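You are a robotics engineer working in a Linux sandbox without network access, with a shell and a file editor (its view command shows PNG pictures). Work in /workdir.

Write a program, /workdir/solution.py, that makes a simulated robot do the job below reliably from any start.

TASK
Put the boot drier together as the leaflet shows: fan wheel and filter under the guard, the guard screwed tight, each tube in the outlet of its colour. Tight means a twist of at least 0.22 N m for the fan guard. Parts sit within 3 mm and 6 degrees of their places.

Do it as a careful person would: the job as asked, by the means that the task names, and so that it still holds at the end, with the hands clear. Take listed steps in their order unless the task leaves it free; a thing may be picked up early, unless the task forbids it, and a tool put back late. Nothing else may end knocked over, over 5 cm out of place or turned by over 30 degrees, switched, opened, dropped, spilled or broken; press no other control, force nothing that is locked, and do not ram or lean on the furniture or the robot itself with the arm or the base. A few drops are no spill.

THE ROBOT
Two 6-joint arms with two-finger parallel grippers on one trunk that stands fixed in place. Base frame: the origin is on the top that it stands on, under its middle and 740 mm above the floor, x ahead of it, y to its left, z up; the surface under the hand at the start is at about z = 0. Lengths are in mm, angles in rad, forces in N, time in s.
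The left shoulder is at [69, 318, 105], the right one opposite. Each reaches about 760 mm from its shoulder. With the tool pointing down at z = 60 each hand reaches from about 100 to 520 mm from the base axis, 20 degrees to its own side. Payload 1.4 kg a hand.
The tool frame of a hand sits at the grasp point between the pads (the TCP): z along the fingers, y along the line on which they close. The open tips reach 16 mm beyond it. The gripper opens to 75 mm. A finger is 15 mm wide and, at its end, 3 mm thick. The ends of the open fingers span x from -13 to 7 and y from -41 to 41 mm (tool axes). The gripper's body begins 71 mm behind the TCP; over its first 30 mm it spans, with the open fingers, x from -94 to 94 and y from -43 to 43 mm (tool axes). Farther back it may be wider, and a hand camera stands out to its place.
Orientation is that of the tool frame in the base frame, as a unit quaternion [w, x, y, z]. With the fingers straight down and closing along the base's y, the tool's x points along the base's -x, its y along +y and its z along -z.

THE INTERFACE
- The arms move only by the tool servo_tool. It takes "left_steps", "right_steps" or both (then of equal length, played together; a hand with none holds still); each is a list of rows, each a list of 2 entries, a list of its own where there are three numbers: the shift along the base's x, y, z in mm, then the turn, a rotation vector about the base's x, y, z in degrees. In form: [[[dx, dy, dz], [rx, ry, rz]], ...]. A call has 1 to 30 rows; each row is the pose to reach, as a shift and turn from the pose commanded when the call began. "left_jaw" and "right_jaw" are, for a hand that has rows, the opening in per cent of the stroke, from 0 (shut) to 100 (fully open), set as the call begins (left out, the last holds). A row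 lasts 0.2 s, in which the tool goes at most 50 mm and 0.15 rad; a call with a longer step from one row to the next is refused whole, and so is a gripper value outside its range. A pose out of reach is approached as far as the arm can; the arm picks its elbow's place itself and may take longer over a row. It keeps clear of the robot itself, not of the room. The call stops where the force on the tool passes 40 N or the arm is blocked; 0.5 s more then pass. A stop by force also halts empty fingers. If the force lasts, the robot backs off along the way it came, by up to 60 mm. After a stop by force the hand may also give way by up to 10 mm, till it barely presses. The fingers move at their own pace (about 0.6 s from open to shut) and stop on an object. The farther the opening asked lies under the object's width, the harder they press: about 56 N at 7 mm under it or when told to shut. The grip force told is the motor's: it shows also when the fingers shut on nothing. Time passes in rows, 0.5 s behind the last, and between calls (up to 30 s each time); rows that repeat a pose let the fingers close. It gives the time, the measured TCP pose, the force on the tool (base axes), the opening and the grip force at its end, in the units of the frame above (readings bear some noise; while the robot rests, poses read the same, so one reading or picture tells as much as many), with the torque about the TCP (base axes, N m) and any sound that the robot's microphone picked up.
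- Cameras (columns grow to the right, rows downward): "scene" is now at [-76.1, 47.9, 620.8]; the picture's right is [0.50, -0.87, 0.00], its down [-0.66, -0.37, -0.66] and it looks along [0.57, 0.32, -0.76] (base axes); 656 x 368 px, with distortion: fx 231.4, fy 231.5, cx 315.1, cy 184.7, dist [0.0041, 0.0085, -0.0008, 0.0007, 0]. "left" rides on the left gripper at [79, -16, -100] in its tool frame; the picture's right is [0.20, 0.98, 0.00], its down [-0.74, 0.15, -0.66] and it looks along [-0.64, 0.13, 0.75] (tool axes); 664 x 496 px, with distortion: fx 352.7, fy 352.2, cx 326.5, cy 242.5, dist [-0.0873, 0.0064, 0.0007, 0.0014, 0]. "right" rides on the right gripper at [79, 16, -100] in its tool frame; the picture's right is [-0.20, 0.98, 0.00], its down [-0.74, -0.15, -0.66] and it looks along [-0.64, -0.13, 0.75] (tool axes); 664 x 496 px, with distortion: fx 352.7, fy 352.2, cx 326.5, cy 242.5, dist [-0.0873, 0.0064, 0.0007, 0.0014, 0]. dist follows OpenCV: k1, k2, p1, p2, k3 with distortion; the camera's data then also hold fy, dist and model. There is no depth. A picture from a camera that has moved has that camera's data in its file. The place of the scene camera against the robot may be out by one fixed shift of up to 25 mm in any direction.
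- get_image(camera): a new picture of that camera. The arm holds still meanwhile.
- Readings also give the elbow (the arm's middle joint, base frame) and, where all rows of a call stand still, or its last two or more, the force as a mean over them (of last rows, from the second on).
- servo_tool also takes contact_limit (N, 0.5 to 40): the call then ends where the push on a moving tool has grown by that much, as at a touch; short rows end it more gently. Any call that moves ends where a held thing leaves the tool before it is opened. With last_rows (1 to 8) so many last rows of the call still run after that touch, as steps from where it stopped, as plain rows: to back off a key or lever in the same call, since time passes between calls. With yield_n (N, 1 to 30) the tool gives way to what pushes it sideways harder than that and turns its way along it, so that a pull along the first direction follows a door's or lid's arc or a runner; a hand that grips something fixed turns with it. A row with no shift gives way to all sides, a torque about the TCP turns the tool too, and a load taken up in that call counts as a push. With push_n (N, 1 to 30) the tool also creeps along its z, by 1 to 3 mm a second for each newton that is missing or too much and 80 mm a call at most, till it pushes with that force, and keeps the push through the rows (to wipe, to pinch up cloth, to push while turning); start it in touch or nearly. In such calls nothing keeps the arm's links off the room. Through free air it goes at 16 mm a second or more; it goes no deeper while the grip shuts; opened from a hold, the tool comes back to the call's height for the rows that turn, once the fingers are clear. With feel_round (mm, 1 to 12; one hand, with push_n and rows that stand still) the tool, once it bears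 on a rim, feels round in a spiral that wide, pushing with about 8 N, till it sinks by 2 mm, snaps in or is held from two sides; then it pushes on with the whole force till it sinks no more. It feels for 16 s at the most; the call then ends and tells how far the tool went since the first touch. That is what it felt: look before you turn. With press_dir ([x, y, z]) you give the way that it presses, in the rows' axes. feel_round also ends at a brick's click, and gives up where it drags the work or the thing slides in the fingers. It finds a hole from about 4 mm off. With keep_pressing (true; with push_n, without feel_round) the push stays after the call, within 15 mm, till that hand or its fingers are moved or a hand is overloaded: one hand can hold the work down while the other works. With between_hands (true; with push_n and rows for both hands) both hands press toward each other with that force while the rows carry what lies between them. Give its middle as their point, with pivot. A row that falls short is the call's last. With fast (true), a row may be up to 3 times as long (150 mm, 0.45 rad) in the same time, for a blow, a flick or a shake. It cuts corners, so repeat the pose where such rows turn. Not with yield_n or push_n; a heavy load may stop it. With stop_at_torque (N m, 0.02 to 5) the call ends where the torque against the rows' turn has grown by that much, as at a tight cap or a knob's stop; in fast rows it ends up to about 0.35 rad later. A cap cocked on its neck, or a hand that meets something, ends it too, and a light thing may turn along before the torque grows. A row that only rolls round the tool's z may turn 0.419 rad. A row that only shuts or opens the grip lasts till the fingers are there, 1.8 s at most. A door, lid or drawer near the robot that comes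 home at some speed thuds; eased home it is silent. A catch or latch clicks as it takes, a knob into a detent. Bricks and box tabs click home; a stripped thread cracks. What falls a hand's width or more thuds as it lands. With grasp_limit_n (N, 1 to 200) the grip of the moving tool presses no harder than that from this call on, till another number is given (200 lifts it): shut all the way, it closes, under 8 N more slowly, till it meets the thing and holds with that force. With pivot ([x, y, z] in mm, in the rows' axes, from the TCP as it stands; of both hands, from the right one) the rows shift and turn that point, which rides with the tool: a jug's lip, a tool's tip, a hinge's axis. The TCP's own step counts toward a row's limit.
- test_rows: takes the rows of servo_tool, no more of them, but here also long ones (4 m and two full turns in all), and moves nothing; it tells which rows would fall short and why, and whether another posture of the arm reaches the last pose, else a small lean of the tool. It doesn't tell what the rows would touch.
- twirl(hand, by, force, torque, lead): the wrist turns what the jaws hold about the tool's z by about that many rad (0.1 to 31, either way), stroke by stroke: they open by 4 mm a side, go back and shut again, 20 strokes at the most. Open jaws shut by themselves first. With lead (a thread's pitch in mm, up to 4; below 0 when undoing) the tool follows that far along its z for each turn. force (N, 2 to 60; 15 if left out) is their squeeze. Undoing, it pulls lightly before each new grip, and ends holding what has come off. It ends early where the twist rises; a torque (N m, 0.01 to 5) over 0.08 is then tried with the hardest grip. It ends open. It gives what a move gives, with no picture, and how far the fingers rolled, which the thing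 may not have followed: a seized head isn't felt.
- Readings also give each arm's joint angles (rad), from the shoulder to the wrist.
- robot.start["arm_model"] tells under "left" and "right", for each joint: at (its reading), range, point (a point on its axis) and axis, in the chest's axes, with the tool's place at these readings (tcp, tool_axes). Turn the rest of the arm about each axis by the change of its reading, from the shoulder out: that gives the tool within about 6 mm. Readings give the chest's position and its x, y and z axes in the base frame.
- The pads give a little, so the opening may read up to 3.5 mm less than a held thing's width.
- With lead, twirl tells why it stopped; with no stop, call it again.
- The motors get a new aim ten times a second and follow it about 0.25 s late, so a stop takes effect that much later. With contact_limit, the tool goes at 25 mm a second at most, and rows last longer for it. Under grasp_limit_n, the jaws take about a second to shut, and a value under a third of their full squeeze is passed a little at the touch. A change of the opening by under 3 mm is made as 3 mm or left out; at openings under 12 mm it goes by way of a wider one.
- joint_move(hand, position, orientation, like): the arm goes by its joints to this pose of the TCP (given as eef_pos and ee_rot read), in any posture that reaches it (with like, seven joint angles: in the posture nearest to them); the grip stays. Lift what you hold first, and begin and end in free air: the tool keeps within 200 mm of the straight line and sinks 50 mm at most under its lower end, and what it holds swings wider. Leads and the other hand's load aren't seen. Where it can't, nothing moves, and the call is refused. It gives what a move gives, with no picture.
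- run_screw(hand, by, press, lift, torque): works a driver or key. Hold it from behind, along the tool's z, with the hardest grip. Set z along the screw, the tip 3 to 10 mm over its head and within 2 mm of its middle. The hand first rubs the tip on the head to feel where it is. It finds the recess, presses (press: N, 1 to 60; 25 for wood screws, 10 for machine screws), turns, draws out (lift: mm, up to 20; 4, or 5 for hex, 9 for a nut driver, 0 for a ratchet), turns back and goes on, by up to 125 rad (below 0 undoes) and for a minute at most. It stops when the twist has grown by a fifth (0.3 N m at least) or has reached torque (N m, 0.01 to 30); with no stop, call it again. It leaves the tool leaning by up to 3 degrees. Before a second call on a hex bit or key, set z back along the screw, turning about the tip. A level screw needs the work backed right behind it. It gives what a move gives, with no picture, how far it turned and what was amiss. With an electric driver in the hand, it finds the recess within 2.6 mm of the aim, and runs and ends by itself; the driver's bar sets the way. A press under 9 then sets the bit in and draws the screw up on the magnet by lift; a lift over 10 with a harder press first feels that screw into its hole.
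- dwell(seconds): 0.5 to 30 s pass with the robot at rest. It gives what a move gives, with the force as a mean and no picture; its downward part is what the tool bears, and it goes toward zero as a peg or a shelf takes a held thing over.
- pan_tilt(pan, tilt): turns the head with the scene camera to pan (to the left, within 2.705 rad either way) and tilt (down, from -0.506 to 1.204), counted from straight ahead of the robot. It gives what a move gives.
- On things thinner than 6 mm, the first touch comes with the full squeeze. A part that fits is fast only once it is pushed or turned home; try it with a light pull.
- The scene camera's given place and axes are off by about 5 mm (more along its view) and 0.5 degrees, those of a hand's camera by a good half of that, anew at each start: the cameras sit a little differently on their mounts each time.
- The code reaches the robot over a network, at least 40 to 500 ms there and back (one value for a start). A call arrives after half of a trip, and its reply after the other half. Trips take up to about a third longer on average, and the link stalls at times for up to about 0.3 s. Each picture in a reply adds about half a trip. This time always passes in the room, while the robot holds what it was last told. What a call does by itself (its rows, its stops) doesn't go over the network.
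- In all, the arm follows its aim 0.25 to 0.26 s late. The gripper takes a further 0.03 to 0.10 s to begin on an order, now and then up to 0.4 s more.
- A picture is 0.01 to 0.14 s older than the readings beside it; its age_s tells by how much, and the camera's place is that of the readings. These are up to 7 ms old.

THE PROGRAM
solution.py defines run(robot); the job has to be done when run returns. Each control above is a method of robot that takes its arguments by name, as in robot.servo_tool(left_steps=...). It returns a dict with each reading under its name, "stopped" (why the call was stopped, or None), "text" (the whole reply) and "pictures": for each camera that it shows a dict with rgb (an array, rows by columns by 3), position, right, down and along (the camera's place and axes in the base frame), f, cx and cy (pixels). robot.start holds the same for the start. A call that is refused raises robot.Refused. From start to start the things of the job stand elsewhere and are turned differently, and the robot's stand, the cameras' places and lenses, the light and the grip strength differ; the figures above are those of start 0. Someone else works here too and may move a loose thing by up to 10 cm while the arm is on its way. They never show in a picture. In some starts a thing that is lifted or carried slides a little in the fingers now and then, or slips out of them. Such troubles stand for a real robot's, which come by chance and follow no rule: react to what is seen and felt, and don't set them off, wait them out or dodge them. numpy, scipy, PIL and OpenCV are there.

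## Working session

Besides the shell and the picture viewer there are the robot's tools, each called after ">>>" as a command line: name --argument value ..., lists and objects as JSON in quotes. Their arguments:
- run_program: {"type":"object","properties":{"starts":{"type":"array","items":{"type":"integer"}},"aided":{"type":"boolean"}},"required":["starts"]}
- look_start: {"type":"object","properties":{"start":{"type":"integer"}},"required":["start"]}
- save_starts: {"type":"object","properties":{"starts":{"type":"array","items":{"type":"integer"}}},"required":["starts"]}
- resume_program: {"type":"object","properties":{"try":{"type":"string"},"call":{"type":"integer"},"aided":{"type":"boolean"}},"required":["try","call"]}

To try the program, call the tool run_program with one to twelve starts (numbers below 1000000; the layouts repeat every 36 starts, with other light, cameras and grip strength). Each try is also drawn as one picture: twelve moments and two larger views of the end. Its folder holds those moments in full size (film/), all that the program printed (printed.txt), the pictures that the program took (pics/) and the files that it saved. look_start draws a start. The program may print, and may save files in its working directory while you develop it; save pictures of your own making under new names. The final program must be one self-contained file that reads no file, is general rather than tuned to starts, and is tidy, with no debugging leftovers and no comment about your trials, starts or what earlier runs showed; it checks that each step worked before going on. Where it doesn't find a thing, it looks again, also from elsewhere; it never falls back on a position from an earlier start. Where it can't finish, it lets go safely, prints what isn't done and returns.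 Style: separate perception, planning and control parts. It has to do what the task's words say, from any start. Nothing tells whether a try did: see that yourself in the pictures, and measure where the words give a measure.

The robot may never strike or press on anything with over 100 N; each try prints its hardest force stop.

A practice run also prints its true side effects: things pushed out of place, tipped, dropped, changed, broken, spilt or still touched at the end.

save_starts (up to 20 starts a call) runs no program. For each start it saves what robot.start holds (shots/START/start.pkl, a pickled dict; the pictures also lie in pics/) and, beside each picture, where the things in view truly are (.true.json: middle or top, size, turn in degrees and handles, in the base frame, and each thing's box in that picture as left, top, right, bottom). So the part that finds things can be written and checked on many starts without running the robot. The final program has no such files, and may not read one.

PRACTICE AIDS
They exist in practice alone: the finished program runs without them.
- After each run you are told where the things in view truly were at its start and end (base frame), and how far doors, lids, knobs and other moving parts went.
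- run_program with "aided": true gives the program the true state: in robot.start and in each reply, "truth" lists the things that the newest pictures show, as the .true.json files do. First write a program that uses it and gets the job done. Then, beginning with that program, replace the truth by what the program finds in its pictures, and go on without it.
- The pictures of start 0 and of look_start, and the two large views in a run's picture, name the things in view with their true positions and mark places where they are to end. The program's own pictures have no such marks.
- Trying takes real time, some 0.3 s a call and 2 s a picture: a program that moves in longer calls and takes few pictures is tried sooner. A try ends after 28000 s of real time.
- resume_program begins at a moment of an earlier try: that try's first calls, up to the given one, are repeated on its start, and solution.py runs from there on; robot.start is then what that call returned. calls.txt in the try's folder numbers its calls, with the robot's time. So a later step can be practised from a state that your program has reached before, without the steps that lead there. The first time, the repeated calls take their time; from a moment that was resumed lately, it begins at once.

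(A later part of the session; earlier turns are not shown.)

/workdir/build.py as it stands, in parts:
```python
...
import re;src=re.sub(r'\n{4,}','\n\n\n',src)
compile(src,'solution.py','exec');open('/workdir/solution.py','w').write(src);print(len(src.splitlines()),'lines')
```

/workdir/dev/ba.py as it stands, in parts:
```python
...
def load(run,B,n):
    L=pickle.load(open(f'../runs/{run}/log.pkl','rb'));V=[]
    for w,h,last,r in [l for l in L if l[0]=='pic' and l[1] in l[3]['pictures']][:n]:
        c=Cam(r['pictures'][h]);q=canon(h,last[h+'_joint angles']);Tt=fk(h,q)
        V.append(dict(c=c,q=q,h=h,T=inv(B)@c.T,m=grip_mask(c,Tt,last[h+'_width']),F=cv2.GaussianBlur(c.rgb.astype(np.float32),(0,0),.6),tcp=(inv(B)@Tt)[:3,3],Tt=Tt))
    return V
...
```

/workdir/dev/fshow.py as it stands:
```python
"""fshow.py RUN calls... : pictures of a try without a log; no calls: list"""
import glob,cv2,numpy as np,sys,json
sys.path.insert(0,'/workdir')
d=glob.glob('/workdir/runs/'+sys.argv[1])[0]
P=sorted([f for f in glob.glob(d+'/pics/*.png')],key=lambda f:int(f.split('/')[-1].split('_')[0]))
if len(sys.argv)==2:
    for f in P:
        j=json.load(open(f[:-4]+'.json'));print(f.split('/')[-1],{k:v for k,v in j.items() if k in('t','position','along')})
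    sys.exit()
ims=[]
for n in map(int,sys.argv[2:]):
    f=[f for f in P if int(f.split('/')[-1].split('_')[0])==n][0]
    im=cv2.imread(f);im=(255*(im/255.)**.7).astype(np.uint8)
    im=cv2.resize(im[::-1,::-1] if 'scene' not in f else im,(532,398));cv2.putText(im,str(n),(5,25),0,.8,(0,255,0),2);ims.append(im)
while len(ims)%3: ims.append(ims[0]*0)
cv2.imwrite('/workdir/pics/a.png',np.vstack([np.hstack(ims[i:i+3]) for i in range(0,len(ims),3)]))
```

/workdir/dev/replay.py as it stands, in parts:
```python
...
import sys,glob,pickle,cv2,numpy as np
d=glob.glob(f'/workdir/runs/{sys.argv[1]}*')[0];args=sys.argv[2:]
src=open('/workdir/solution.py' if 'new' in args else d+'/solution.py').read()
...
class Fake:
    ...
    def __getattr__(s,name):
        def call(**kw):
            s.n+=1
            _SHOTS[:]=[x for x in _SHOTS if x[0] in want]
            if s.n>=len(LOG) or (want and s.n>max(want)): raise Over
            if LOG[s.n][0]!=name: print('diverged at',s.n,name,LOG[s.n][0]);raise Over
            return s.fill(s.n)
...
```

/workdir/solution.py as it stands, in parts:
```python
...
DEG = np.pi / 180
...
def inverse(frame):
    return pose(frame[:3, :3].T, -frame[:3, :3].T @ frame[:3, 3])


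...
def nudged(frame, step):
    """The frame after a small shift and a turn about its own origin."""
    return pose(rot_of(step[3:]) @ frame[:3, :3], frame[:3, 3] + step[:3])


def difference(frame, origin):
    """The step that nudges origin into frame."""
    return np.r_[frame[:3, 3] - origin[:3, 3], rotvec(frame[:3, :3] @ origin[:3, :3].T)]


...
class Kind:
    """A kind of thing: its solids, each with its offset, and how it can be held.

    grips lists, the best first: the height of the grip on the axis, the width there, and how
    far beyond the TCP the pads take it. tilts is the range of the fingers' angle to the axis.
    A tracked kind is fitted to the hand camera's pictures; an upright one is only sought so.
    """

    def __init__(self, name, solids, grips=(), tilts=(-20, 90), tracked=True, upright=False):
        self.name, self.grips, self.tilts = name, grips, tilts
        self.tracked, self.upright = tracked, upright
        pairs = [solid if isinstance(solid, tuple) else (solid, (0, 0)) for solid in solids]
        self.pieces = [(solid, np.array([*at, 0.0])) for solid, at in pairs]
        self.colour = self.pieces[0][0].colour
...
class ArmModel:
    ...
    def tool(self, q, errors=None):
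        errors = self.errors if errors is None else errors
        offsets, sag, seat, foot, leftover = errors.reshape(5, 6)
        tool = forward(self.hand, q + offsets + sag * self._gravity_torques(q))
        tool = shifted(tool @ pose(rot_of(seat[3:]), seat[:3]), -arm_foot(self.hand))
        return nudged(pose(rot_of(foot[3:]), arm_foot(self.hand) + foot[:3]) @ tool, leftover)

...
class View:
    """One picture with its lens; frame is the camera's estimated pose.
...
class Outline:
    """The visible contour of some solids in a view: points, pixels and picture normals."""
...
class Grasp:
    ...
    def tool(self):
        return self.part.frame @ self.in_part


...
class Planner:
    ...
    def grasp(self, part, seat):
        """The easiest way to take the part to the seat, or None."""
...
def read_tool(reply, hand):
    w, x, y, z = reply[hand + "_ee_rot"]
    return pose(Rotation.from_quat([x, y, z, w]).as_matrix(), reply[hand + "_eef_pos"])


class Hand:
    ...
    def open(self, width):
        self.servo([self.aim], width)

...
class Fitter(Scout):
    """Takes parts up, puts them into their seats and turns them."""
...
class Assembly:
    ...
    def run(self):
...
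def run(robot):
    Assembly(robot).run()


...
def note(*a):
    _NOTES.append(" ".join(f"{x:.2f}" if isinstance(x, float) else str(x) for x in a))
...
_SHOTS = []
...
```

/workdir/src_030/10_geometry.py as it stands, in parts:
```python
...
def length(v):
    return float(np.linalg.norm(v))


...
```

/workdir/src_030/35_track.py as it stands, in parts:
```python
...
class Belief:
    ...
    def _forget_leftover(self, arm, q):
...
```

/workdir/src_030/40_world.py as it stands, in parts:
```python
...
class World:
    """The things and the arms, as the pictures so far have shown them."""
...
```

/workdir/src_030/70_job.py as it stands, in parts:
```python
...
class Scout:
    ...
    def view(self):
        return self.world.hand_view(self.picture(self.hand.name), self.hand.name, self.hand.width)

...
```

View /workdir/pics/a.png

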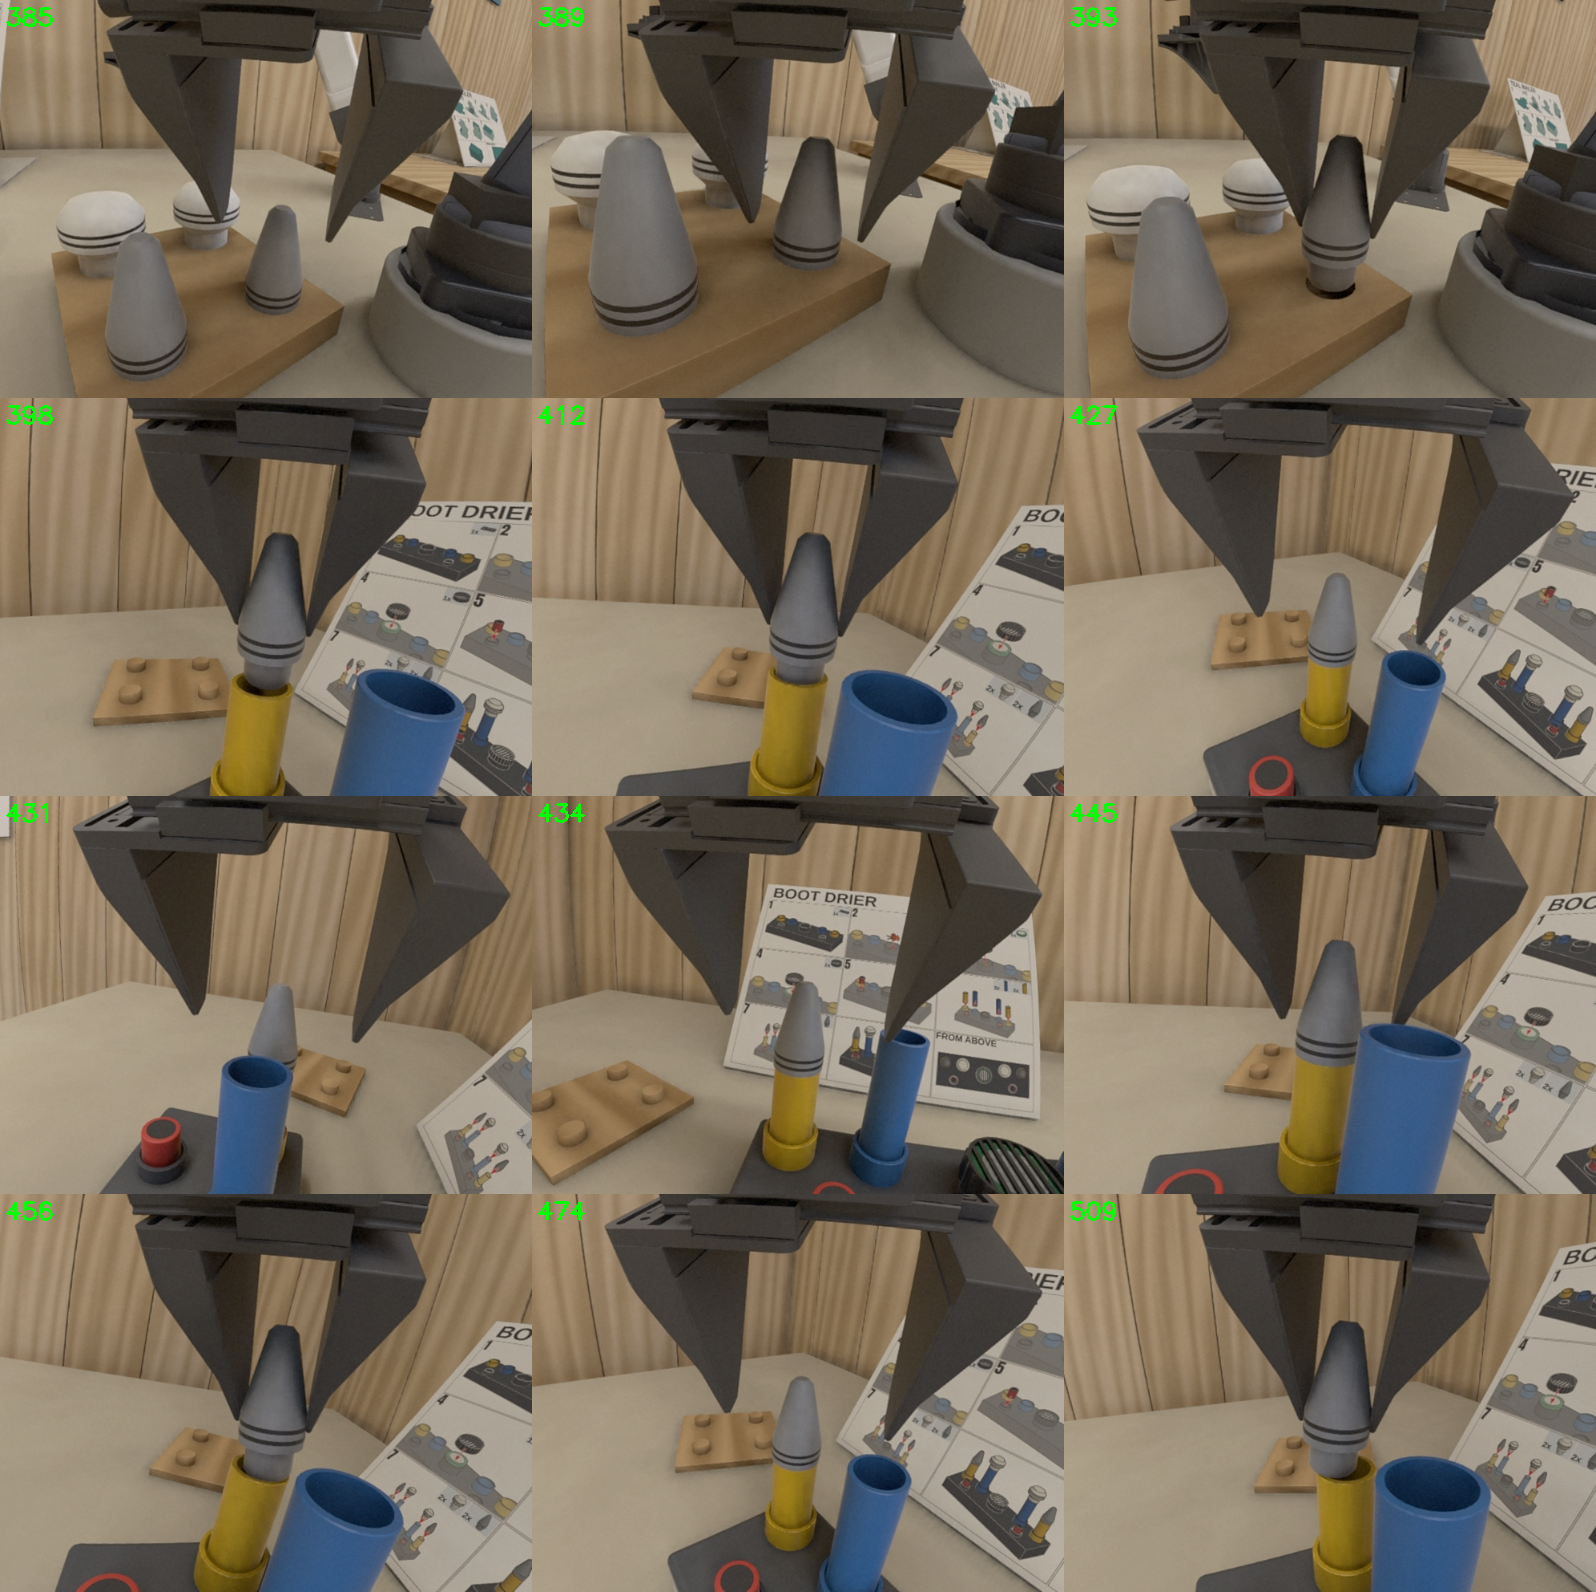

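```bash
cd /workdir && grep -n "# DEV" src/*.py | cut -c1-220; cat > dev/freplay.py <<'E'
"""freplay.py RUN [pic numbers to draw] [notes]: re-runs the current dev build on the pictures of a try that has no log (needs shots/START/start.pkl)."""
import sys,glob,pickle,cv2,json,numpy as np
d=glob.glob(f'/workdir/runs/{sys.argv[1]}*')[0];args=sys.argv[2:]
want=[int(a) for a in args if a.isdigit()]
exec(compile(open('/workdir/solution.py').read(),'solution.py','exec'));_KEEP=True
st=d.split('start')[-1]
c=glob.glob(f'/workdir/runs/*_start{st}/log.pkl')
START=dict(pickle.load(open(c[0],'rb'))[0][2]) if c else pickle.load(open(f'/workdir/shots/{st}/start.pkl','rb'))
num=lambda f:int(f.split('/')[-1].split('_')[0])
P=sorted(glob.glob(d+'/pics/*.png'),key=num)
def pic(f): return dict(json.load(open(f[:-4]+'.json')),rgb=cv2.imread(f)[...,::-1].copy())
START['pictures']={f.split('_')[-1][:-4]:pic(f) for f in P[:3]};P=P[3:]
RIM=[int(a[4:]) for a in args if a.startswith('rim=')]
class Over(BaseException): pass
LAST=[0];SH=[]
class Fake:
    class Refused(Exception): pass
    start=START
    def __init__(s): s.w=74.9
    def rep(s,tool):
        h=_JOB.fitter.hand.name;x,y,z,w=Rotation.from_matrix(tool[:3,:3]).as_quat()
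        wound=max([q.wound for q in _JOB.filled]+[0])
        return {h+'_eef_pos':tool[:3,3].round(1),h+'_ee_rot':[w,x,y,z],h+'_width':s.w,h+'_torque':[0,0,.7*(wound>12.8)],'stopped':None,'text':''}
    def servo_tool(s,**kw):
        H=_JOB.fitter.hand;h=H.name;a,b=kw[h+'_steps'][-1]
        if h+'_jaw' in kw: s.w=kw[h+'_jaw']*.75 or GW[0]-1.0
        return s.rep(nudged(H.aim,np.r_[a,np.array(b)*DEG]))
    def dwell(s,**kw):
        H=_JOB.fitter.hand
        SH.extend((LAST[0],*x[1:]) for x in _SHOTS if LAST[0] in want);_SHOTS.clear()
        if not P or (want and num(P[0])>max(want)): raise Over
        if 'scene' in P[0]: return s.rep(H.read)
        return s.rep(View(pic(P[0])).told@inverse(H.arm.told_mount))
    def get_image(s,camera):
        f=P.pop(0);LAST[0]=num(f);H=_JOB.fitter.hand
        note('PIC',num(f),'off',difference(H.read,H.aim)[:3],'q',np.array2string(H.q,precision=2))
        if camera not in f: print('diverged',f);raise Over
        return {'pictures':{camera:pic(f)}}
GW=[0];_g=Fitter.grip
def g(s,grasp): GW[0]=grasp.width;return _g(s,grasp)
Fitter.grip=g
_d=Fitter.depth
Fitter.depth=lambda s,seat: 30 if LAST[0] in RIM else 0
try: run(Fake())
except Over: pass
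open('/tmp/notes.txt','w').write('\n'.join(n for n in _NOTES if ' servo ' not in n and ' pic ' not in n)+'\n')
ims=[]
for n,v,pcs in SH:
    k=1.25;im=cv2.resize((255*(v.rgb/255.)**.65).astype(np.uint8),None,fx=k,fy=k,interpolation=cv2.INTER_CUBIC)
    for u in (Outline(v,v.frame,pcs,pcs).pixels+.5)*k-.5: cv2.circle(im,tuple(np.round(u*8).astype(int).tolist()),5,(255,0,255),-1,cv2.LINE_AA,3)
    im=im[::-1,::-1][100:,60:-60].copy();cv2.putText(im,str(n),(5,25),0,.8,(0,255,0),2);ims.append(im)
if ims:
    c=min(len(ims),2 if len(ims)<5 else 3)
    while len(ims)%c: ims.append(ims[0]*0)
    cv2.imwrite('/workdir/pics/a.png',np.vstack([np.hstack(ims[i:i+c]) for i in range(0,len(ims),c)])[...,::-1])
E
time python dev/freplay.py 030_start1021 rim=400 353 400 427 434; tail -75 /tmp/notes.txt | cut -c1-220
```

```text
src/35_track.py:217:            if better or not fit.seen: note("    freer", wary, fit.support, freer.support)  # DEV
src/35_track.py:229:        view.fit = fit  # DEV
src/40_world.py:140:            note("  resurvey", merit, pattern.merit(view, carrier.frame[None])[0], frame[:3, 3] - carrier.foot)  # DEV
src/40_world.py:200:            note("    slack", slack, fit.quality[thing].round(2).tolist())  # DEV
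src/40_world.py:253:        note("    sightings", *(f"{m:.2f}{g.middle.round()}" for m, g in sorted(finds, key=lambda find: -find[0])[:5]))  # DEV
src/40_world.py:266:                note("    guess", guess.foot, guess.axis, round(edges, 2), round(colour, 2), trial.middle, lean(trial.frame) / DEG, self._depth_in_drier(trial))  # DEV
src/70_job.py:105:        note("  bearings", _errors(self))  # DEV
src/70_job.py:122:        if not (seen or missed): note("  UNCHECKED")  # DEV
src/70_job.py:148:                    note("  found", part.foot, part.axis)  # DEV
src/70_job.py:188:            note("  regrasp to", frame[:3, 3], frame[:3, 2])  # DEV
src/70_job.py:216:        note("==", grasp.part.kind.name, "cost", grasp.cost, "tilt", 180 - lean(grasp.in_part) / DEG, "h", grasp.in_part[2, 3])  # DEV
src/70_job.py:274:        note("  entry", entry.cant / DEG, entry.way @ hand.tool[:3, :3], self.depth(seat))  # DEV
src/70_job.py:283:        note("  sw", self.depth(seat))  # DEV
src/70_job.py:286:            note("  STIRRED", self.depth(seat), _true(self, seat))  # DEV
src/70_job.py:292:            note("  pr", self.depth(seat), _true(self, seat))  # DEV
src/70_job.py:306:            note("  misplaced", seat.offset(part.foot), lean(part.frame) / DEG, _true(self, seat))  # DEV
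src/70_job.py:309:        note("  placed", seat.offset(part.foot), lean(part.frame) / DEG, _true(self, seat))  # DEV
src/70_job.py:331:        note("  range", last, first)  # DEV
src/70_job.py:346:        note("  wound", wound, twists[-4:], max(twists[:-8] or [0]))  # DEV
src/70_job.py:435:        note("  tightened", self.tight, seat.offset(guard.foot), lean(guard.frame) / DEG, _true(self, seat))  # DEV
src/70_job.py:452:                    note("  recheck", seat.kind.name, seat.offset(seat.part.foot), _true(self, seat))  # DEV
calls 356 mishaps {}
    cam [ 0.4 -0.4  0.4] [ 0.2  0.1 -0. ] blba:2.0 fagu:1.9 chpo:1.8 gltu:1.6[-1.7  1.  -1.7]
  placed [ 0.7 -0.8 -1.7] 2.32 
== boot tube cost 0.85 tilt 60.00 h 67.00
PIC 324 off [ 6.8 -0.5 -1.9] q [0.18 0.8  1.1  0.08 0.41 0.19]
    cam [-0.4 -0.6 -0.1] [-0.2  0.1  0.2] botu:1.8 botu:1.8
PIC 328 off [ 5.1  1.7 -1.5] q [0.16 0.94 0.96 0.08 0.41 0.2 ]
    cam [-1.   2.  -0.3] [ 0.1 -0.  -0. ] botu:1.8 botu:1.8
PIC 336 off [ 5.5  1.2 -1.5] q [0.16 0.95 0.83 0.2  0.4  0.2 ]
    slack 1 [0.9, 0.9]
    held True [ 1.9  0.3 -2. ] [-0.5  2.3 -0.2]
    cam [ 0.2 -0.3 -0.7] [-0.1  0.1 -0. ] botu:1.8
PIC 339 off [ 4.9  0.9 -4.1] q [-0.13  0.09  1.91  0.05  0.02 -0.03]
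    slack 1 [1.0, 0.95]
    held True [-0.8 -0.   1.8] [ 0.4 -1.7  0.2]
    cam [0.5 0.5 1.6] [-0.2  0.3 -0.1] blba:1.4 botu:1.6 chpo:1.8 gltu:1.7
  entry 8.00 [-0.6 -0.   0.8] 0
  sw 0
  pr 0 
PIC 353 off [ 4.3  0.7 -3.7] q [-0.14  0.58  0.95  1.2   0.03 -0.04]
    cam [ 0.2  0.3 -0.1] [ 0.   0.2 -0. ] blba:1.9 fagu:1.2 chpo:1.7 gltu:1.5 botu:1.8[-0.6 -0.6  1.4]
  placed [ 0.4 -0.6  1.4] 0.10 
== boot tube cost 1.70 tilt 75.00 h 92.07
PIC 356 off [ 2.2 -2.   4. ] q [ 0.12  0.84  1.16 -0.34  0.07 -0.01]
    cam [-0.3 -0.7 -0.4] [-0.2 -0.1 -0. ] botu:1.8[0.7 1.5 0. ]
PIC 360 off [ 1.2 -1.3 -0.6] q [ 0.12  1.03  0.91 -0.27  0.07 -0.01]
    cam [-1.  -0.2 -0.1] [ 0.  -0.1  0. ] botu:1.8
PIC 366 off [ 1.1 -1.7 -1.3] q [ 0.12  1.03  0.81 -0.17  0.07 -0.01]
    slack 1 [1.0, 0.96]
    held True [ 0.3  0.6 -0.7] [0.  0.5 0.4]
    cam [0. 0. 0.] [0. 0. 0.] 
PIC 369 off [ 1.9  1.9 -5.9] q [-0.45 -0.34  2.35 -0.17  0.02 -0.04]
    slack 1 [0.98, 0.94]
    held True [ 0.  -0.  -0.3] [-0.1  0.2 -0.1]
    freer True 2.38 2.69
PIC 378 off [ -1.8  -5.  -41.4] q [-0.46  0.47  1.08  1.35  0.04 -0.04]
    slack 1 [0.22, 0.55]
    slack 4 [0.26, 0.49]
    slack 10 [0.26, 0.5]
    held False [0. 0. 0.] [0. 0. 0.]
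    cam [ 0.5 -0.8  0.6] [0.2 0.1 0.1] blba:1.8 fagu:1.6 chpo:1.6 gltu:1.4 gltu:1.4 botu:1.7
  entry 8.00 [-0.4 -0.   0.9] 0
  sw 0
  pr 0 
PIC 382 off [-313.3  -30.5  -25.8] q [-1.34 -0.25  1.98  1.19  0.03 -0.18]
    cam [-0.9 -0.4  1.5] [ 0.3  0.6 -0.1] blba:2.1[3.  0.2 0. ] glno:1.6[ 3.7 -1.  -0. ] glno:1.5[ 2.5 -0.4 -0. ] bono:1.6[ 3.  -0.5 -0.1] bono:1.6[ 2.6 -0.4 -0.1] chpo:1.8[ 3.4 -0.3 -0.1] gltu:1.7[ 3.5 -0.2  0.9] botu:1
  placed [ 0.2 -0.1 -0. ] 0.67 
== glove nozzle cost 0.70 tilt 30.00 h 42.06
PIC 385 off [ 2.8 -1.7 -0.2] q [-1.49 -0.39  2.3   0.56  0.01 -0.05]
    cam [-0.1  0.2 -0.4] [0.2 0.2 0. ] glno:1.6 glno:1.6 bono:1.6 bono:1.6
PIC 389 off [ 2.1 -1.5 -0.1] q [-1.49 -0.3   2.39  0.38  0.02 -0.04]
    cam [-0.   0.6 -0.2] [-0.   0.1 -0. ] glno:1.7 glno:1.7 bono:1.7
PIC 393 off [ 2.6 -1.4 -5.6] q [-1.48 -0.32  2.32  0.46  0.03 -0.04]
    slack 1 [0.95, 0.59]
    held True [ 0.1  0.  -0.3] [ 0.1 -0.9 -0.1]
    cam [-0.3 -0.3 -0.4] [-0.   0.1 -0. ] glno:1.7 bono:1.6 bono:1.7
PIC 398 off [ 3.  -2.1 -9. ] q [-0.01  0.45  1.21  0.67  0.08  0.04]
    slack 1 [0.92, 0.76]
    held True [-0.1  0.2  0. ] [-0.  -0.1  0.4]
    cam [ 2.3 -0.6  0.3] [-0.4  0.4  0.6] gltu:1.6 botu:1.7[-1.8 -0.5  0.1]
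  entry 8.00 [ 0.8 -0.  -0.6] 0
  sw 0
  pr 0 
PIC 400 off [ 37.4   4.7 -23.7] q [-0.01  0.45  1.21  0.67  0.08  0.04]
    cam [ 0.  -0.1 -0.2] [ 0.  -0.   0.1] gltu:1.8 botu:1.8 glno:0.5
PIC 412 off [ 25.   40.6 -18.3] q [-0.06  0.45  1.21  0.71 -0.14 -0.28]
    cam [ 0.9  1.8 -0. ] [ 0.   0.  -0.4] gltu:1.2 botu:1.8 glno:0.5
PIC 427 off [ -2.5 -40.2  -7. ] q [-0.04  0.55  0.91  1.11  0.03 -0.02]
    cam [-0.3 -1.2  0.2] [0.3 0.1 0.1] blba:1.9 chpo:1.7 gltu:1.8 botu:1.8 glno:1.7
  placed [ 0.3  0.3 -0.1] 0.76 
== glove nozzle cost 0.34 tilt 20.00 h 42.58
PIC 431 off [436.1 175.   84.5] q [-0.2   0.58  0.88  1.16 -0.45 -0.88]
    cam [ 0.3  1.2 -0.2] [-0.1  0.2  0.2] blba:1.3 chpo:1.7 botu:1.8 glno:1.7
PIC 434 off [428.5 259.6 122.7] q [0.14 0.54 0.96 1.11 0.52 0.84]
    cam [ 0.8 -1.   0.7] [ 0.4 -0.   0.1] blba:1.8 fagu:1.6 gltu:1.7 botu:1.7 glno:1.7
cpu 46.93
real	0m38.258s
user	0m47.170s
sys	0m0.662s
```

```bash
cd /workdir && python - <<'E'
s=open('dev/freplay.py').read()
s=s.replace("try: run(Fake())","""_ob=World.observe
def ob(s,view,hand,wary=False):
    again=wary and P and 'scene' not in P[0] and num(P[0])==LAST[0]+2 and length(np.array(pic(P[0])['position'])-view.told[:3,3])<1
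    if again:
        s.belief._forget_leftover(s.arms[hand],s.postures[hand]);note('    (retaken)');return None
    return _ob(s,view,hand,False)
World.observe=ob
try: run(Fake())""")
open('dev/freplay.py','w').write(s)
E
python dev/freplay.py 030_start1021 rim=400 369 400 412 427 431 434; tail -52 /tmp/notes.txt | cut -c1-220; grep -n -B3 "freer\|retaken" /tmp/notes.txt | grep "PIC\|freer\|retaken"
```

```text
diverged /workdir/runs/030_start1021/pics/369_left.png
calls 298 mishaps {'glove tube is not where it was': 1, 'boot tube is not where it was': 1}
  placed [ 0.6 -0.1  1. ] 0.53 
== glove tube cost 2.23 tilt 70.00 h 66.76
PIC 291 off [-135.5 -166.    -7.1] q [-0.03  0.88  0.59  1.19  0.04 -0.02]
    freer False 0 0
    cam [0. 0. 0.] [0. 0. 0.] blba:0.6 gltu:0.3 chpo:0.3 gltu:0.6
!! MISHAP the glove tube is not where it was
PIC 294 off [61.1 12.5 30.9] q [ 0.19  0.92  1.05 -0.23 -0.02 -0.05]
    cam [-1.4 -0.6 -0.4] [ 0.1  0.4 -0.1] gltu:1.7[ 0.9  2.3 -0. ] botu:1.8[1.3 2.6 0.1]
== glove tube cost 2.24 tilt 70.00 h 64.74
PIC 298 off [ 40.9   4.8 -29.2] q [ 0.2   1.05  0.93 -0.23 -0.03 -0.04]
    cam [ 0.  -0.1  0.5] [-0.1 -0.2 -0. ] gltu:1.8 botu:1.8
PIC 307 off [ 9.2  0.5 16. ] q [ 0.21  1.02  0.93 -0.21 -0.03 -0.04]
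    freer False 0 1.00
    cam [-0.9  2.2 -2.1] [-0.  -0.5 -0. ] gltu:0.3 botu:1.8
PIC 310 off [-377.1 -375.2   31.7] q [-0.58 -0.33  2.48 -0.32  0.06 -0.02]
    slack 1 [0.96, 0.97]
    held True [-1.3  0.1 -0.3] [-0.2  0.6  0. ]
    cam [-0.4 -0.3  1.7] [-0.2  0.6 -0. ] blba:2.0 chpo:1.6[-1.6  0.6  0.6]
PIC 321 off [  7.1  -5.  -33. ] q [-0.61  0.38  1.29  1.2   0.04 -0.05]
    slack 1 [0.25, 0.46]
    slack 4 [0.3, 0.51]
    slack 10 [0.25, 0.5]
    held False [0. 0. 0.] [0. 0. 0.]
    cam [ 0.1 -0.5  0.3] [ 0.2  0.1 -0. ] blba:2.0 fagu:1.9 chpo:1.8
  entry 8.00 [-0.5 -0.   0.9] 0
  sw 0
  pr 0 
PIC 324 off [352.5 287.7 -11.7] q [0.18 0.8  1.1  0.08 0.41 0.19]
    cam [ 0.1 -1.   0.5] [-0.2  0.   0.4] botu:1.7 botu:1.8
PIC 328 off [373.7 298.3 -42.2] q [0.16 0.94 0.96 0.08 0.41 0.2 ]
    cam [-1.3  2.3 -0. ] [ 0.1 -0.   0.1] botu:1.7 botu:1.8
PIC 336 off [370.3 271.6 -16.2] q [0.16 0.95 0.83 0.2  0.4  0.2 ]
    freer False 0.90 1.50
    cam [-3.9 -3.4 -1. ] [-0.2  0.2  0.8] botu:1.6 botu:1.2
  UNCHECKED
  placed [ 0.  0. -0.] 0.00 
== boot tube cost 0.95 tilt 65.00 h 66.69
PIC 339 off [-168.3 -124.2   29.3] q [-0.13  0.09  1.91  0.05  0.02 -0.03]
    cam [0.4 0.4 1.8] [-0.2  0.2 -0.1] blba:1.2[-1.6 -1.1 -0. ] botu:1.6 botu:0.5 chpo:1.8[-2.2 -0.9  0.2] gltu:1.6[-2.  -0.6 -0.1]
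!! MISHAP the boot tube is not where it was
PIC 353 off [-127.   -97.3    7.4] q [-0.14  0.58  0.95  1.2   0.03 -0.04]
    cam [-0.  -0.2 -0.4] [ 0.2  0.1 -0. ] blba:1.7[ 1.6 -0.4 -0. ] fagu:1.2[ 1.6 -0.4  0. ] chpo:1.7[ 1.8 -0.5  0. ] gltu:1.4[ 1.7 -0.7  0. ]
PIC 356 off [90.3 37.1 37.4] q [ 0.12  0.84  1.16 -0.34  0.07 -0.01]
    freer False 0 0
    cam [0. 0. 0.] [0. 0. 0.] botu:0.6
PIC 360 off [106.6  78.4  12. ] q [ 0.12  1.03  0.91 -0.27  0.07 -0.01]
    freer False 0 0
    cam [0. 0. 0.] [0. 0. 0.] botu:0.3
PIC 366 off [95.6 11.  40.7] q [ 0.12  1.03  0.81 -0.17  0.07 -0.01]
    cam [0. 0. 0.] [0. 0. 0.] 
PIC 369 off [ 125.1 -329.8 -136.7] q [-0.45 -0.34  2.35 -0.17  0.02 -0.04]
cpu 35.86
151-PIC 289 off [ 35.9  -0.2 -27.3] q [-0.03  0.89  0.57  1.19  0.04 -0.02]
152:    freer False 2.74 4.49
156-PIC 291 off [-135.5 -166.    -7.1] q [-0.03  0.88  0.59  1.19  0.04 -0.02]
157:    freer False 0 0
163-PIC 298 off [ 40.9   4.8 -29.2] q [ 0.2   1.05  0.93 -0.23 -0.03 -0.04]
165-PIC 307 off [ 9.2  0.5 16. ] q [ 0.21  1.02  0.93 -0.21 -0.03 -0.04]
166:    freer False 0 1.00
183-PIC 328 off [373.7 298.3 -42.2] q [0.16 0.94 0.96 0.08 0.41 0.2 ]
185-PIC 336 off [370.3 271.6 -16.2] q [0.16 0.95 0.83 0.2  0.4  0.2 ]
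186:    freer False 0.90 1.50
194-PIC 353 off [-127.   -97.3    7.4] q [-0.14  0.58  0.95  1.2   0.03 -0.04]
196-PIC 356 off [90.3 37.1 37.4] q [ 0.12  0.84  1.16 -0.34  0.07 -0.01]
197:    freer False 0 0
199-PIC 360 off [106.6  78.4  12. ] q [ 0.12  1.03  0.91 -0.27  0.07 -0.01]
200:    freer False 0 0
```

```bash
cd /workdir && sed -i "s/-view.told\[:3,3\])<1$/-view.told[:3,3])<10/" dev/freplay.py && python dev/freplay.py 030_start1021 rim=400 369 400 412 427 431 434; tail -56 /tmp/notes.txt | cut -c1-220; grep -n -B3 "freer\|retaken" /tmp/notes.txt | grep "PIC\|freer\|retaken"
```

```text
calls 363 mishaps {'glove nozzle stays on the rim': 1}
    slack 1 [1.0, 0.96]
    held True [ 0.3  0.6 -0.7] [0.  0.5 0.4]
    cam [0. 0. 0.] [0. 0. 0.] 
PIC 369 off [ 1.9  1.9 -5.9] q [-0.45 -0.34  2.35 -0.17  0.02 -0.04]
    slack 1 [0.98, 0.94]
    held True [ 0.  -0.  -0.3] [-0.1  0.2 -0.1]
    freer False 2.38 2.69
    cam [-0.8 -2.2 -0.7] [0.5 0.1 0.4] fagu:1.8 gltu:1.8 botu:1.8
  entry 8.00 [-0.4 -0.   0.9] 0
  sw 0
  pr 0 
PIC 378 off [ 2.1 -1.1 -2.8] q [-0.46  0.47  1.08  1.35  0.04 -0.04]
    cam [ 0.2 -0.3  0.5] [0.1 0.1 0. ] blba:1.8 fagu:1.6 chpo:1.6 chpo:1.8 gltu:1.5 gltu:1.4 botu:1.7 botu:1.7[-0.8  0.9  1.5]
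  placed [ 0.2 -0.5  1.5] 0.15 
PIC 382 off [ 1.9 -1.6 -3.3] q [-1.34 -0.25  1.98  1.19  0.03 -0.18]
    cam [-2.4 -0.4  1.5] [ 0.2  0.6 -0.1] blba:2.1 glno:1.6[ 2.  -1.1 -0. ] glno:1.5 bono:1.6 bono:1.6 chpo:1.8 gltu:1.7 botu:1.5
== glove nozzle cost 0.68 tilt 30.00 h 42.06
PIC 385 off [ 2.7 -1.1 -0.1] q [-1.49 -0.39  2.3   0.56  0.01 -0.05]
    cam [-0.1  0.1 -0.5] [0.2 0.2 0. ] glno:1.6 glno:1.6 bono:1.6 bono:1.6
PIC 389 off [ 2.1 -1.4  0. ] q [-1.49 -0.3   2.39  0.38  0.02 -0.04]
    cam [-0.1  0.6 -0.2] [-0.   0.1 -0. ] glno:1.7 glno:1.7 bono:1.7
PIC 393 off [ 2.6 -1.4 -5.5] q [-1.48 -0.32  2.32  0.46  0.03 -0.04]
    slack 1 [0.95, 0.59]
    held True [ 0.1  0.  -0.3] [ 0.1 -0.9 -0.1]
    cam [-0.3 -0.3 -0.4] [-0.   0.1 -0. ] glno:1.7 bono:1.6 bono:1.7
PIC 398 off [ 3.9 -1.1 -9.1] q [-0.01  0.45  1.21  0.67  0.08  0.04]
    slack 1 [0.92, 0.76]
    held True [-0.1  0.2  0. ] [-0.  -0.1  0.4]
    (retaken)
PIC 400 off [ 3.8 -1.1 -9.2] q [-0.01  0.45  1.21  0.67  0.08  0.04]
    slack 1 [0.92, 0.77]
    held True [-0.  0.  0.] [-0. -0. -0.]
    cam [ 1.8 -0.8  0.2] [-0.3  0.4  0.5] gltu:1.6 botu:1.8
  entry 8.00 [ 0.8 -0.  -0.6] 30
  sw 30
  STIRRED 30 
!! MISHAP the glove nozzle stays on the rim
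PIC 412 off [  0.9   2.1 -10.9] q [-0.06  0.45  1.21  0.71 -0.14 -0.28]
    slack 1 [0.88, 0.77]
    slack 4 [0.92, 0.74]
    slack 10 [0.92, 0.73]
    held True [-0. -0.  0.] [ 0. -0.  0.]
    freer False 0.98 1.54
    cam [0.8 2.3 1.3] [-0.1  1.  -0.5] gltu:1.1 botu:1.7
  entry 8.00 [ 0.8 -0.  -0.6] 0
  sw 0
  pr 0 
PIC 427 off [ -1.3  -0.4 -15. ] q [-0.04  0.55  0.91  1.11  0.03 -0.02]
    cam [-0.   0.  -0.3] [ 0.4 -0.3 -0. ] blba:1.9[ 0.9  2.1 -0. ] chpo:1.7[ 1.8  1.7 -0. ] gltu:1.7[1.5 1.1 0. ] botu:1.8[1.2 1.6 0. ] glno:1.7[ 1.5  0.7 -0.1]
  placed [ 0.3  0.3 -0.2] 0.73 
== glove nozzle cost 0.34 tilt 20.00 h 42.58
PIC 431 off [437.  176.   84.4] q [-0.2   0.58  0.88  1.16 -0.45 -0.88]
    cam [ 0.2  0.7 -0.4] [-0.   0.2 -0. ] blba:1.3[-0.2 -1.8 -0. ] chpo:1.7[ 0.1 -2.   0.1] botu:1.8[-0.  -2.1 -0. ] glno:1.7[ 0.1 -2.3  0.2]
PIC 434 off [429.1 259.  122.7] q [0.14 0.54 0.96 1.11 0.52 0.84]
    cam [ 0.7 -0.9  0.7] [ 0.4  0.  -0.1] blba:1.8 fagu:1.6 gltu:1.7 botu:1.7 glno:1.7
cpu 44.58
151-PIC 289 off [ 35.9  -0.2 -27.3] q [-0.03  0.89  0.57  1.19  0.04 -0.02]
152:    (retaken)
153-PIC 291 off [ 34.5  -0.2 -23.6] q [-0.03  0.88  0.59  1.19  0.04 -0.02]
154:    freer False 0 4.47
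205-PIC 369 off [ 1.9  1.9 -5.9] q [-0.45 -0.34  2.35 -0.17  0.02 -0.04]
208:    freer False 2.38 2.69
227-PIC 398 off [ 3.9 -1.1 -9.1] q [-0.01  0.45  1.21  0.67  0.08  0.04]
230:    (retaken)
244:    freer False 0.98 1.54
```

View /workdir/pics/a.png

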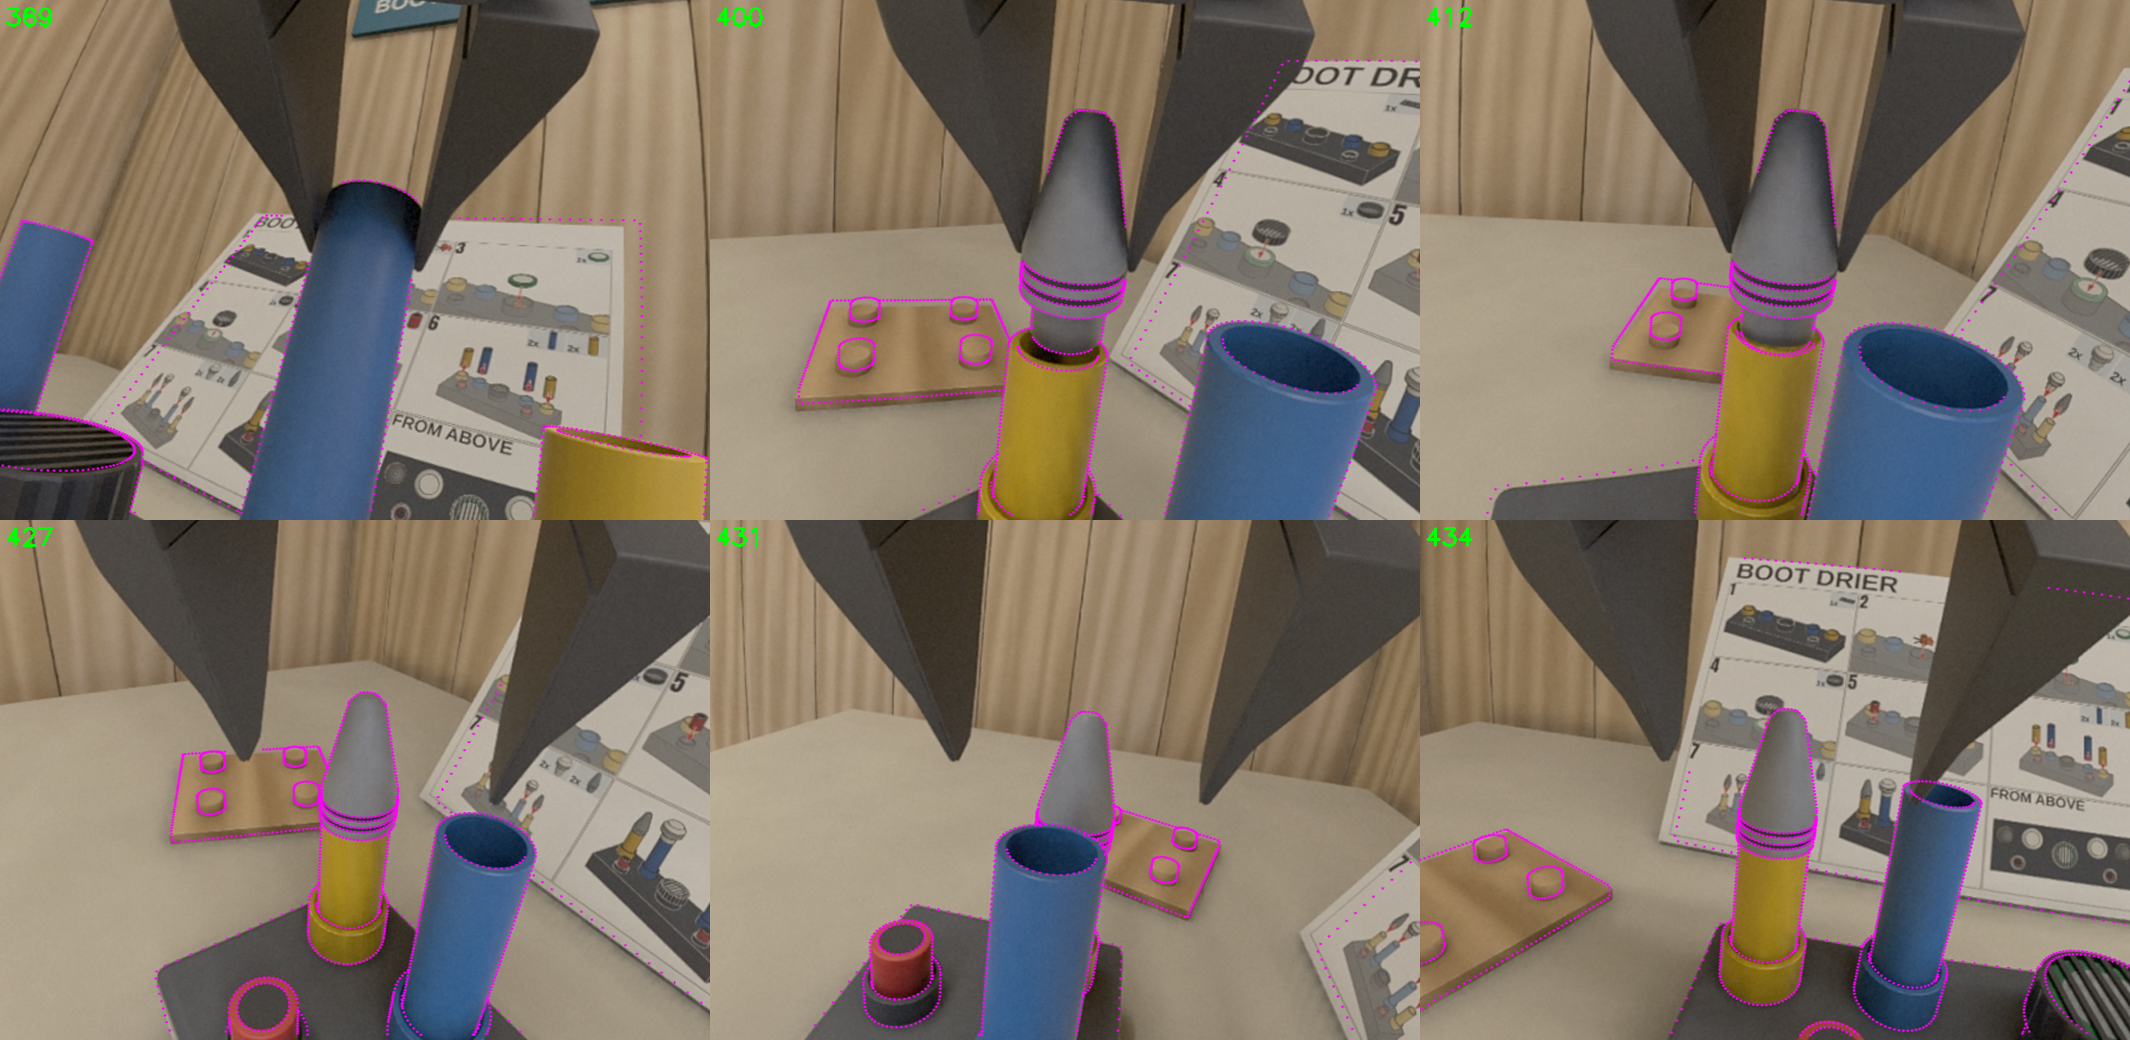

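```bash
cd /workdir && python dev/fshow.py 031_start1021 | sed -n '45,72p'; echo; python dev/fshow.py 030_start1021 | sed -n '40,52p'; sed -n '135,160p' /tmp/notes.txt | cut -c1-200; grep -n "==" runs/031_start1021/notes.txt
```

```text
291_left.png {'position': [470.3, 264.0, 210.5], 'along': [0.9493, 0.0864, -0.3023]}
294_left.png {'position': [614.5, 392.1, 93.4], 'along': [0.851, 0.3517, 0.39]}
298_left.png {'position': [638.8, 403.7, 66.4], 'along': [0.8282, 0.361, 0.4287]}
306_left.png {'position': [639.6, 405.0, 80.3], 'along': [0.842, 0.3649, 0.3974]}
309_left.png {'position': [252.7, 137.7, 147.5], 'along': [0.8476, -0.4549, 0.273]}
320_left.png {'position': [268.1, 112.2, 228.9], 'along': [0.7227, -0.3415, -0.6009]}
323_left.png {'position': [580.4, 374.3, 102.2], 'along': [0.9474, -0.1294, 0.2926]}
327_left.png {'position': [603.7, 363.6, 78.9], 'along': [0.9458, -0.0903, 0.3121]}
337_left.png {'position': [603.8, 359.1, 90.8], 'along': [0.9539, -0.0884, 0.2869]}
340_left.png {'position': [405.5, 230.2, 151.9], 'along': [0.9861, 0.0341, 0.1625]}
350_left.png {'position': [400.0, 229.6, 226.4], 'along': [0.8955, 0.0089, -0.4451]}
353_left.png {'position': [644.1, 341.9, 105.4], 'along': [0.8055, 0.2359, 0.5436]}
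357_left.png {'position': [674.1, 346.2, 79.4], 'along': [0.8047, 0.2331, 0.546]}
365_left.png {'position': [673.6, 349.1, 95.0], 'along': [0.8128, 0.2354, 0.5328]}
368_left.png {'position': [300.7, 158.0, 151.8], 'along': [0.8768, -0.2648, 0.4013]}
378_left.png {'position': [314.5, 145.7, 244.0], 'along': [0.7743, -0.2365, -0.587]}
382_left.png {'position': [46.0, 172.5, 222.9], 'along': [0.3959, -0.6926, -0.6029]}
385_left.png {'position': [73.6, 146.4, 130.1], 'along': [0.0724, -0.9924, -0.0994]}
389_left.png {'position': [73.9, 129.2, 93.0], 'along': [0.0652, -0.9931, -0.0975]}
394_left.png {'position': [72.8, 128.5, 112.3], 'along': [0.0652, -0.9918, -0.1101]}
399_left.png {'position': [453.9, 257.0, 194.0], 'along': [0.9803, 0.1942, -0.0347]}
408_left.png {'position': [428.2, 267.2, 245.0], 'along': [0.9554, 0.0916, -0.281]}
411_left.png {'position': [72.1, 172.8, 158.6], 'along': [0.3846, -0.8518, -0.3556]}
416_left.png {'position': [76.1, 165.5, 118.5], 'along': [0.3816, -0.855, -0.3511]}
421_left.png {'position': [76.4, 165.3, 139.2], 'along': [0.3773, -0.8538, -0.3587]}
424_left.png {'position': [287.4, 110.7, 249.6], 'along': [0.7689, -0.3949, -0.5027]}
434_left.png {'position': [255.7, 129.3, 264.8], 'along': [0.797, -0.402, -0.4508]}
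437_left.png {'position': [119.8, 94.7, 145.4], 'along': [0.2383, -0.9522, -0.1911]}

262_left.png {'position': [553.8, 393.7, 106.5], 'along': [0.9601, 0.206, 0.1888]}
267_left.png {'position': [576.8, 397.4, 73.6], 'along': [0.9574, 0.2094, 0.1992]}
273_left.png {'position': [580.0, 398.5, 97.8], 'along': [0.9555, 0.2099, 0.2076]}
276_left.png {'position': [453.7, 279.4, 147.8], 'along': [0.9976, 0.0312, 0.0611]}
289_left.png {'position': [479.3, 264.0, 174.5], 'along': [0.9234, 0.0902, -0.3732]}
291_left.png {'position': [477.7, 264.0, 177.7], 'along': [0.9251, 0.0896, -0.3689]}
294_left.png {'position': [649.9, 394.4, 79.5], 'along': [0.797, 0.3395, 0.4995]}
298_left.png {'position': [665.5, 403.7, 50.0], 'along': [0.7954, 0.3542, 0.4918]}
307_left.png {'position': [663.7, 406.7, 66.3], 'along': [0.7866, 0.358, 0.503]}
310_left.png {'position': [277.7, 129.4, 117.3], 'along': [0.808, -0.4088, 0.4243]}
321_left.png {'position': [280.1, 114.8, 218.7], 'along': [0.7425, -0.3566, -0.567]}
324_left.png {'position': [593.0, 374.5, 100.3], 'along': [0.936, -0.1263, 0.3286]}
328_left.png {'position': [617.2, 373.2, 71.2], 'along': [0.9334, -0.147, 0.3274]}
    cam [-0.3 -0.6 -0.9] [-0.2 -0.2 -0.2] gltu:1.4 gltu:1.5 botu:1.7[ 2.   0.9 -0.5] botu:1.8
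PIC 267 off [-2.3 -0.5  0.8] q [0.22 0.83 1.12 0.13 0.14 0.05]
    cam [-0.6  1.2 -0.4] [-0.1 -0.1 -0.1] gltu:1.7 botu:1.8 botu:1.7
PIC 273 off [-0.1  2.1  1.8] q [0.22 0.83 1.03 0.21 0.14 0.05]
    slack 1 [0.83, 0.99]
    slack 4 [0.83, 0.99]
    slack 10 [0.83, 0.99]
    held True [ 0.4 -0.3  1.1] [ 0.2 -0.7 -0.2]
    cam [-0.1 -0.4  0.6] [-0.   0.3  0. ] botu:1.7 botu:1.8
PIC 276 off [ 0.4  1.2 -5.2] q [-0.01  0.33  1.58  0.31  0.09  0.04]
    slack 1 [0.99, 1.0]
    held True [-0.  0.  0.] [ 0.  -0.1  0. ]
    cam [0.3 0.2 0.3] [-0.1  0.2  0.2] blba:1.7 gltu:1.6 botu:1.4 botu:1.7 chpo:1.8
  entry 8.00 [-0.7 -0.   0.7] 0
  sw 0
  pr 0 
PIC 289 off [ 35.9  -0.2 -27.3] q [-0.03  0.89  0.57  1.19  0.04 -0.02]
    (retaken)
PIC 291 off [ 34.5  -0.2 -23.6] q [-0.03  0.88  0.59  1.19  0.04 -0.02]
    freer False 0 4.47
    cam [-10.1  -0.5  -7.5] [0.1 0.2 0.3] blba:1.7[ 1.6 -0.3  0. ] gltu:1.5 botu:1.8 chpo:1.8 gltu:1.8[ 1.5 -0.4  0.9]
  placed [0.2 0.2 0.9] 0.17 
== glove tube cost 2.22 tilt 70.00 h 66.76
PIC 294 off [20.7 -2.7 -9.5] q [ 0.19  0.92  1.05 -0.23 -0.02 -0.05]
    cam [-0.  -0.7  2.2] [-0.1 -0.  -0.1] gltu:1.7[ 0.2  2.4 -0. ] botu:1.8[0.7 2.7 0. ]
PIC 298 off [16.1 -2.1 -4.6] q [ 0.2   1.05  0.93 -0.23 -0.03 -0.04]
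26:== fan wheel cost 0.50 tilt 20.00 h 26.84
62:== air filter cost 1.39 tilt 10.00 h 20.83
94:== fan guard cost 1.26 tilt 10.00 h 18.39
212:== charcoal pot cost 0.80 tilt 20.00 h 30.58
247:== charcoal pot cost 0.81 tilt 20.00 h 30.58
283:== glove tube cost 0.77 tilt 55.00 h 52.29
322:== glove tube cost 2.22 tilt 70.00 h 66.76
360:== boot tube cost 0.86 tilt 60.00 h 67.00
397:== boot tube cost 1.66 tilt 75.00 h 92.07
436:== glove nozzle cost 0.70 tilt 35.00 h 41.73
470:== glove nozzle cost 0.34 tilt 20.00 h 42.58
503:== boot nozzle cost 0.27 tilt 30.00 h 49.20
539:== boot nozzle cost 0.04 tilt 20.00 h 49.64
```

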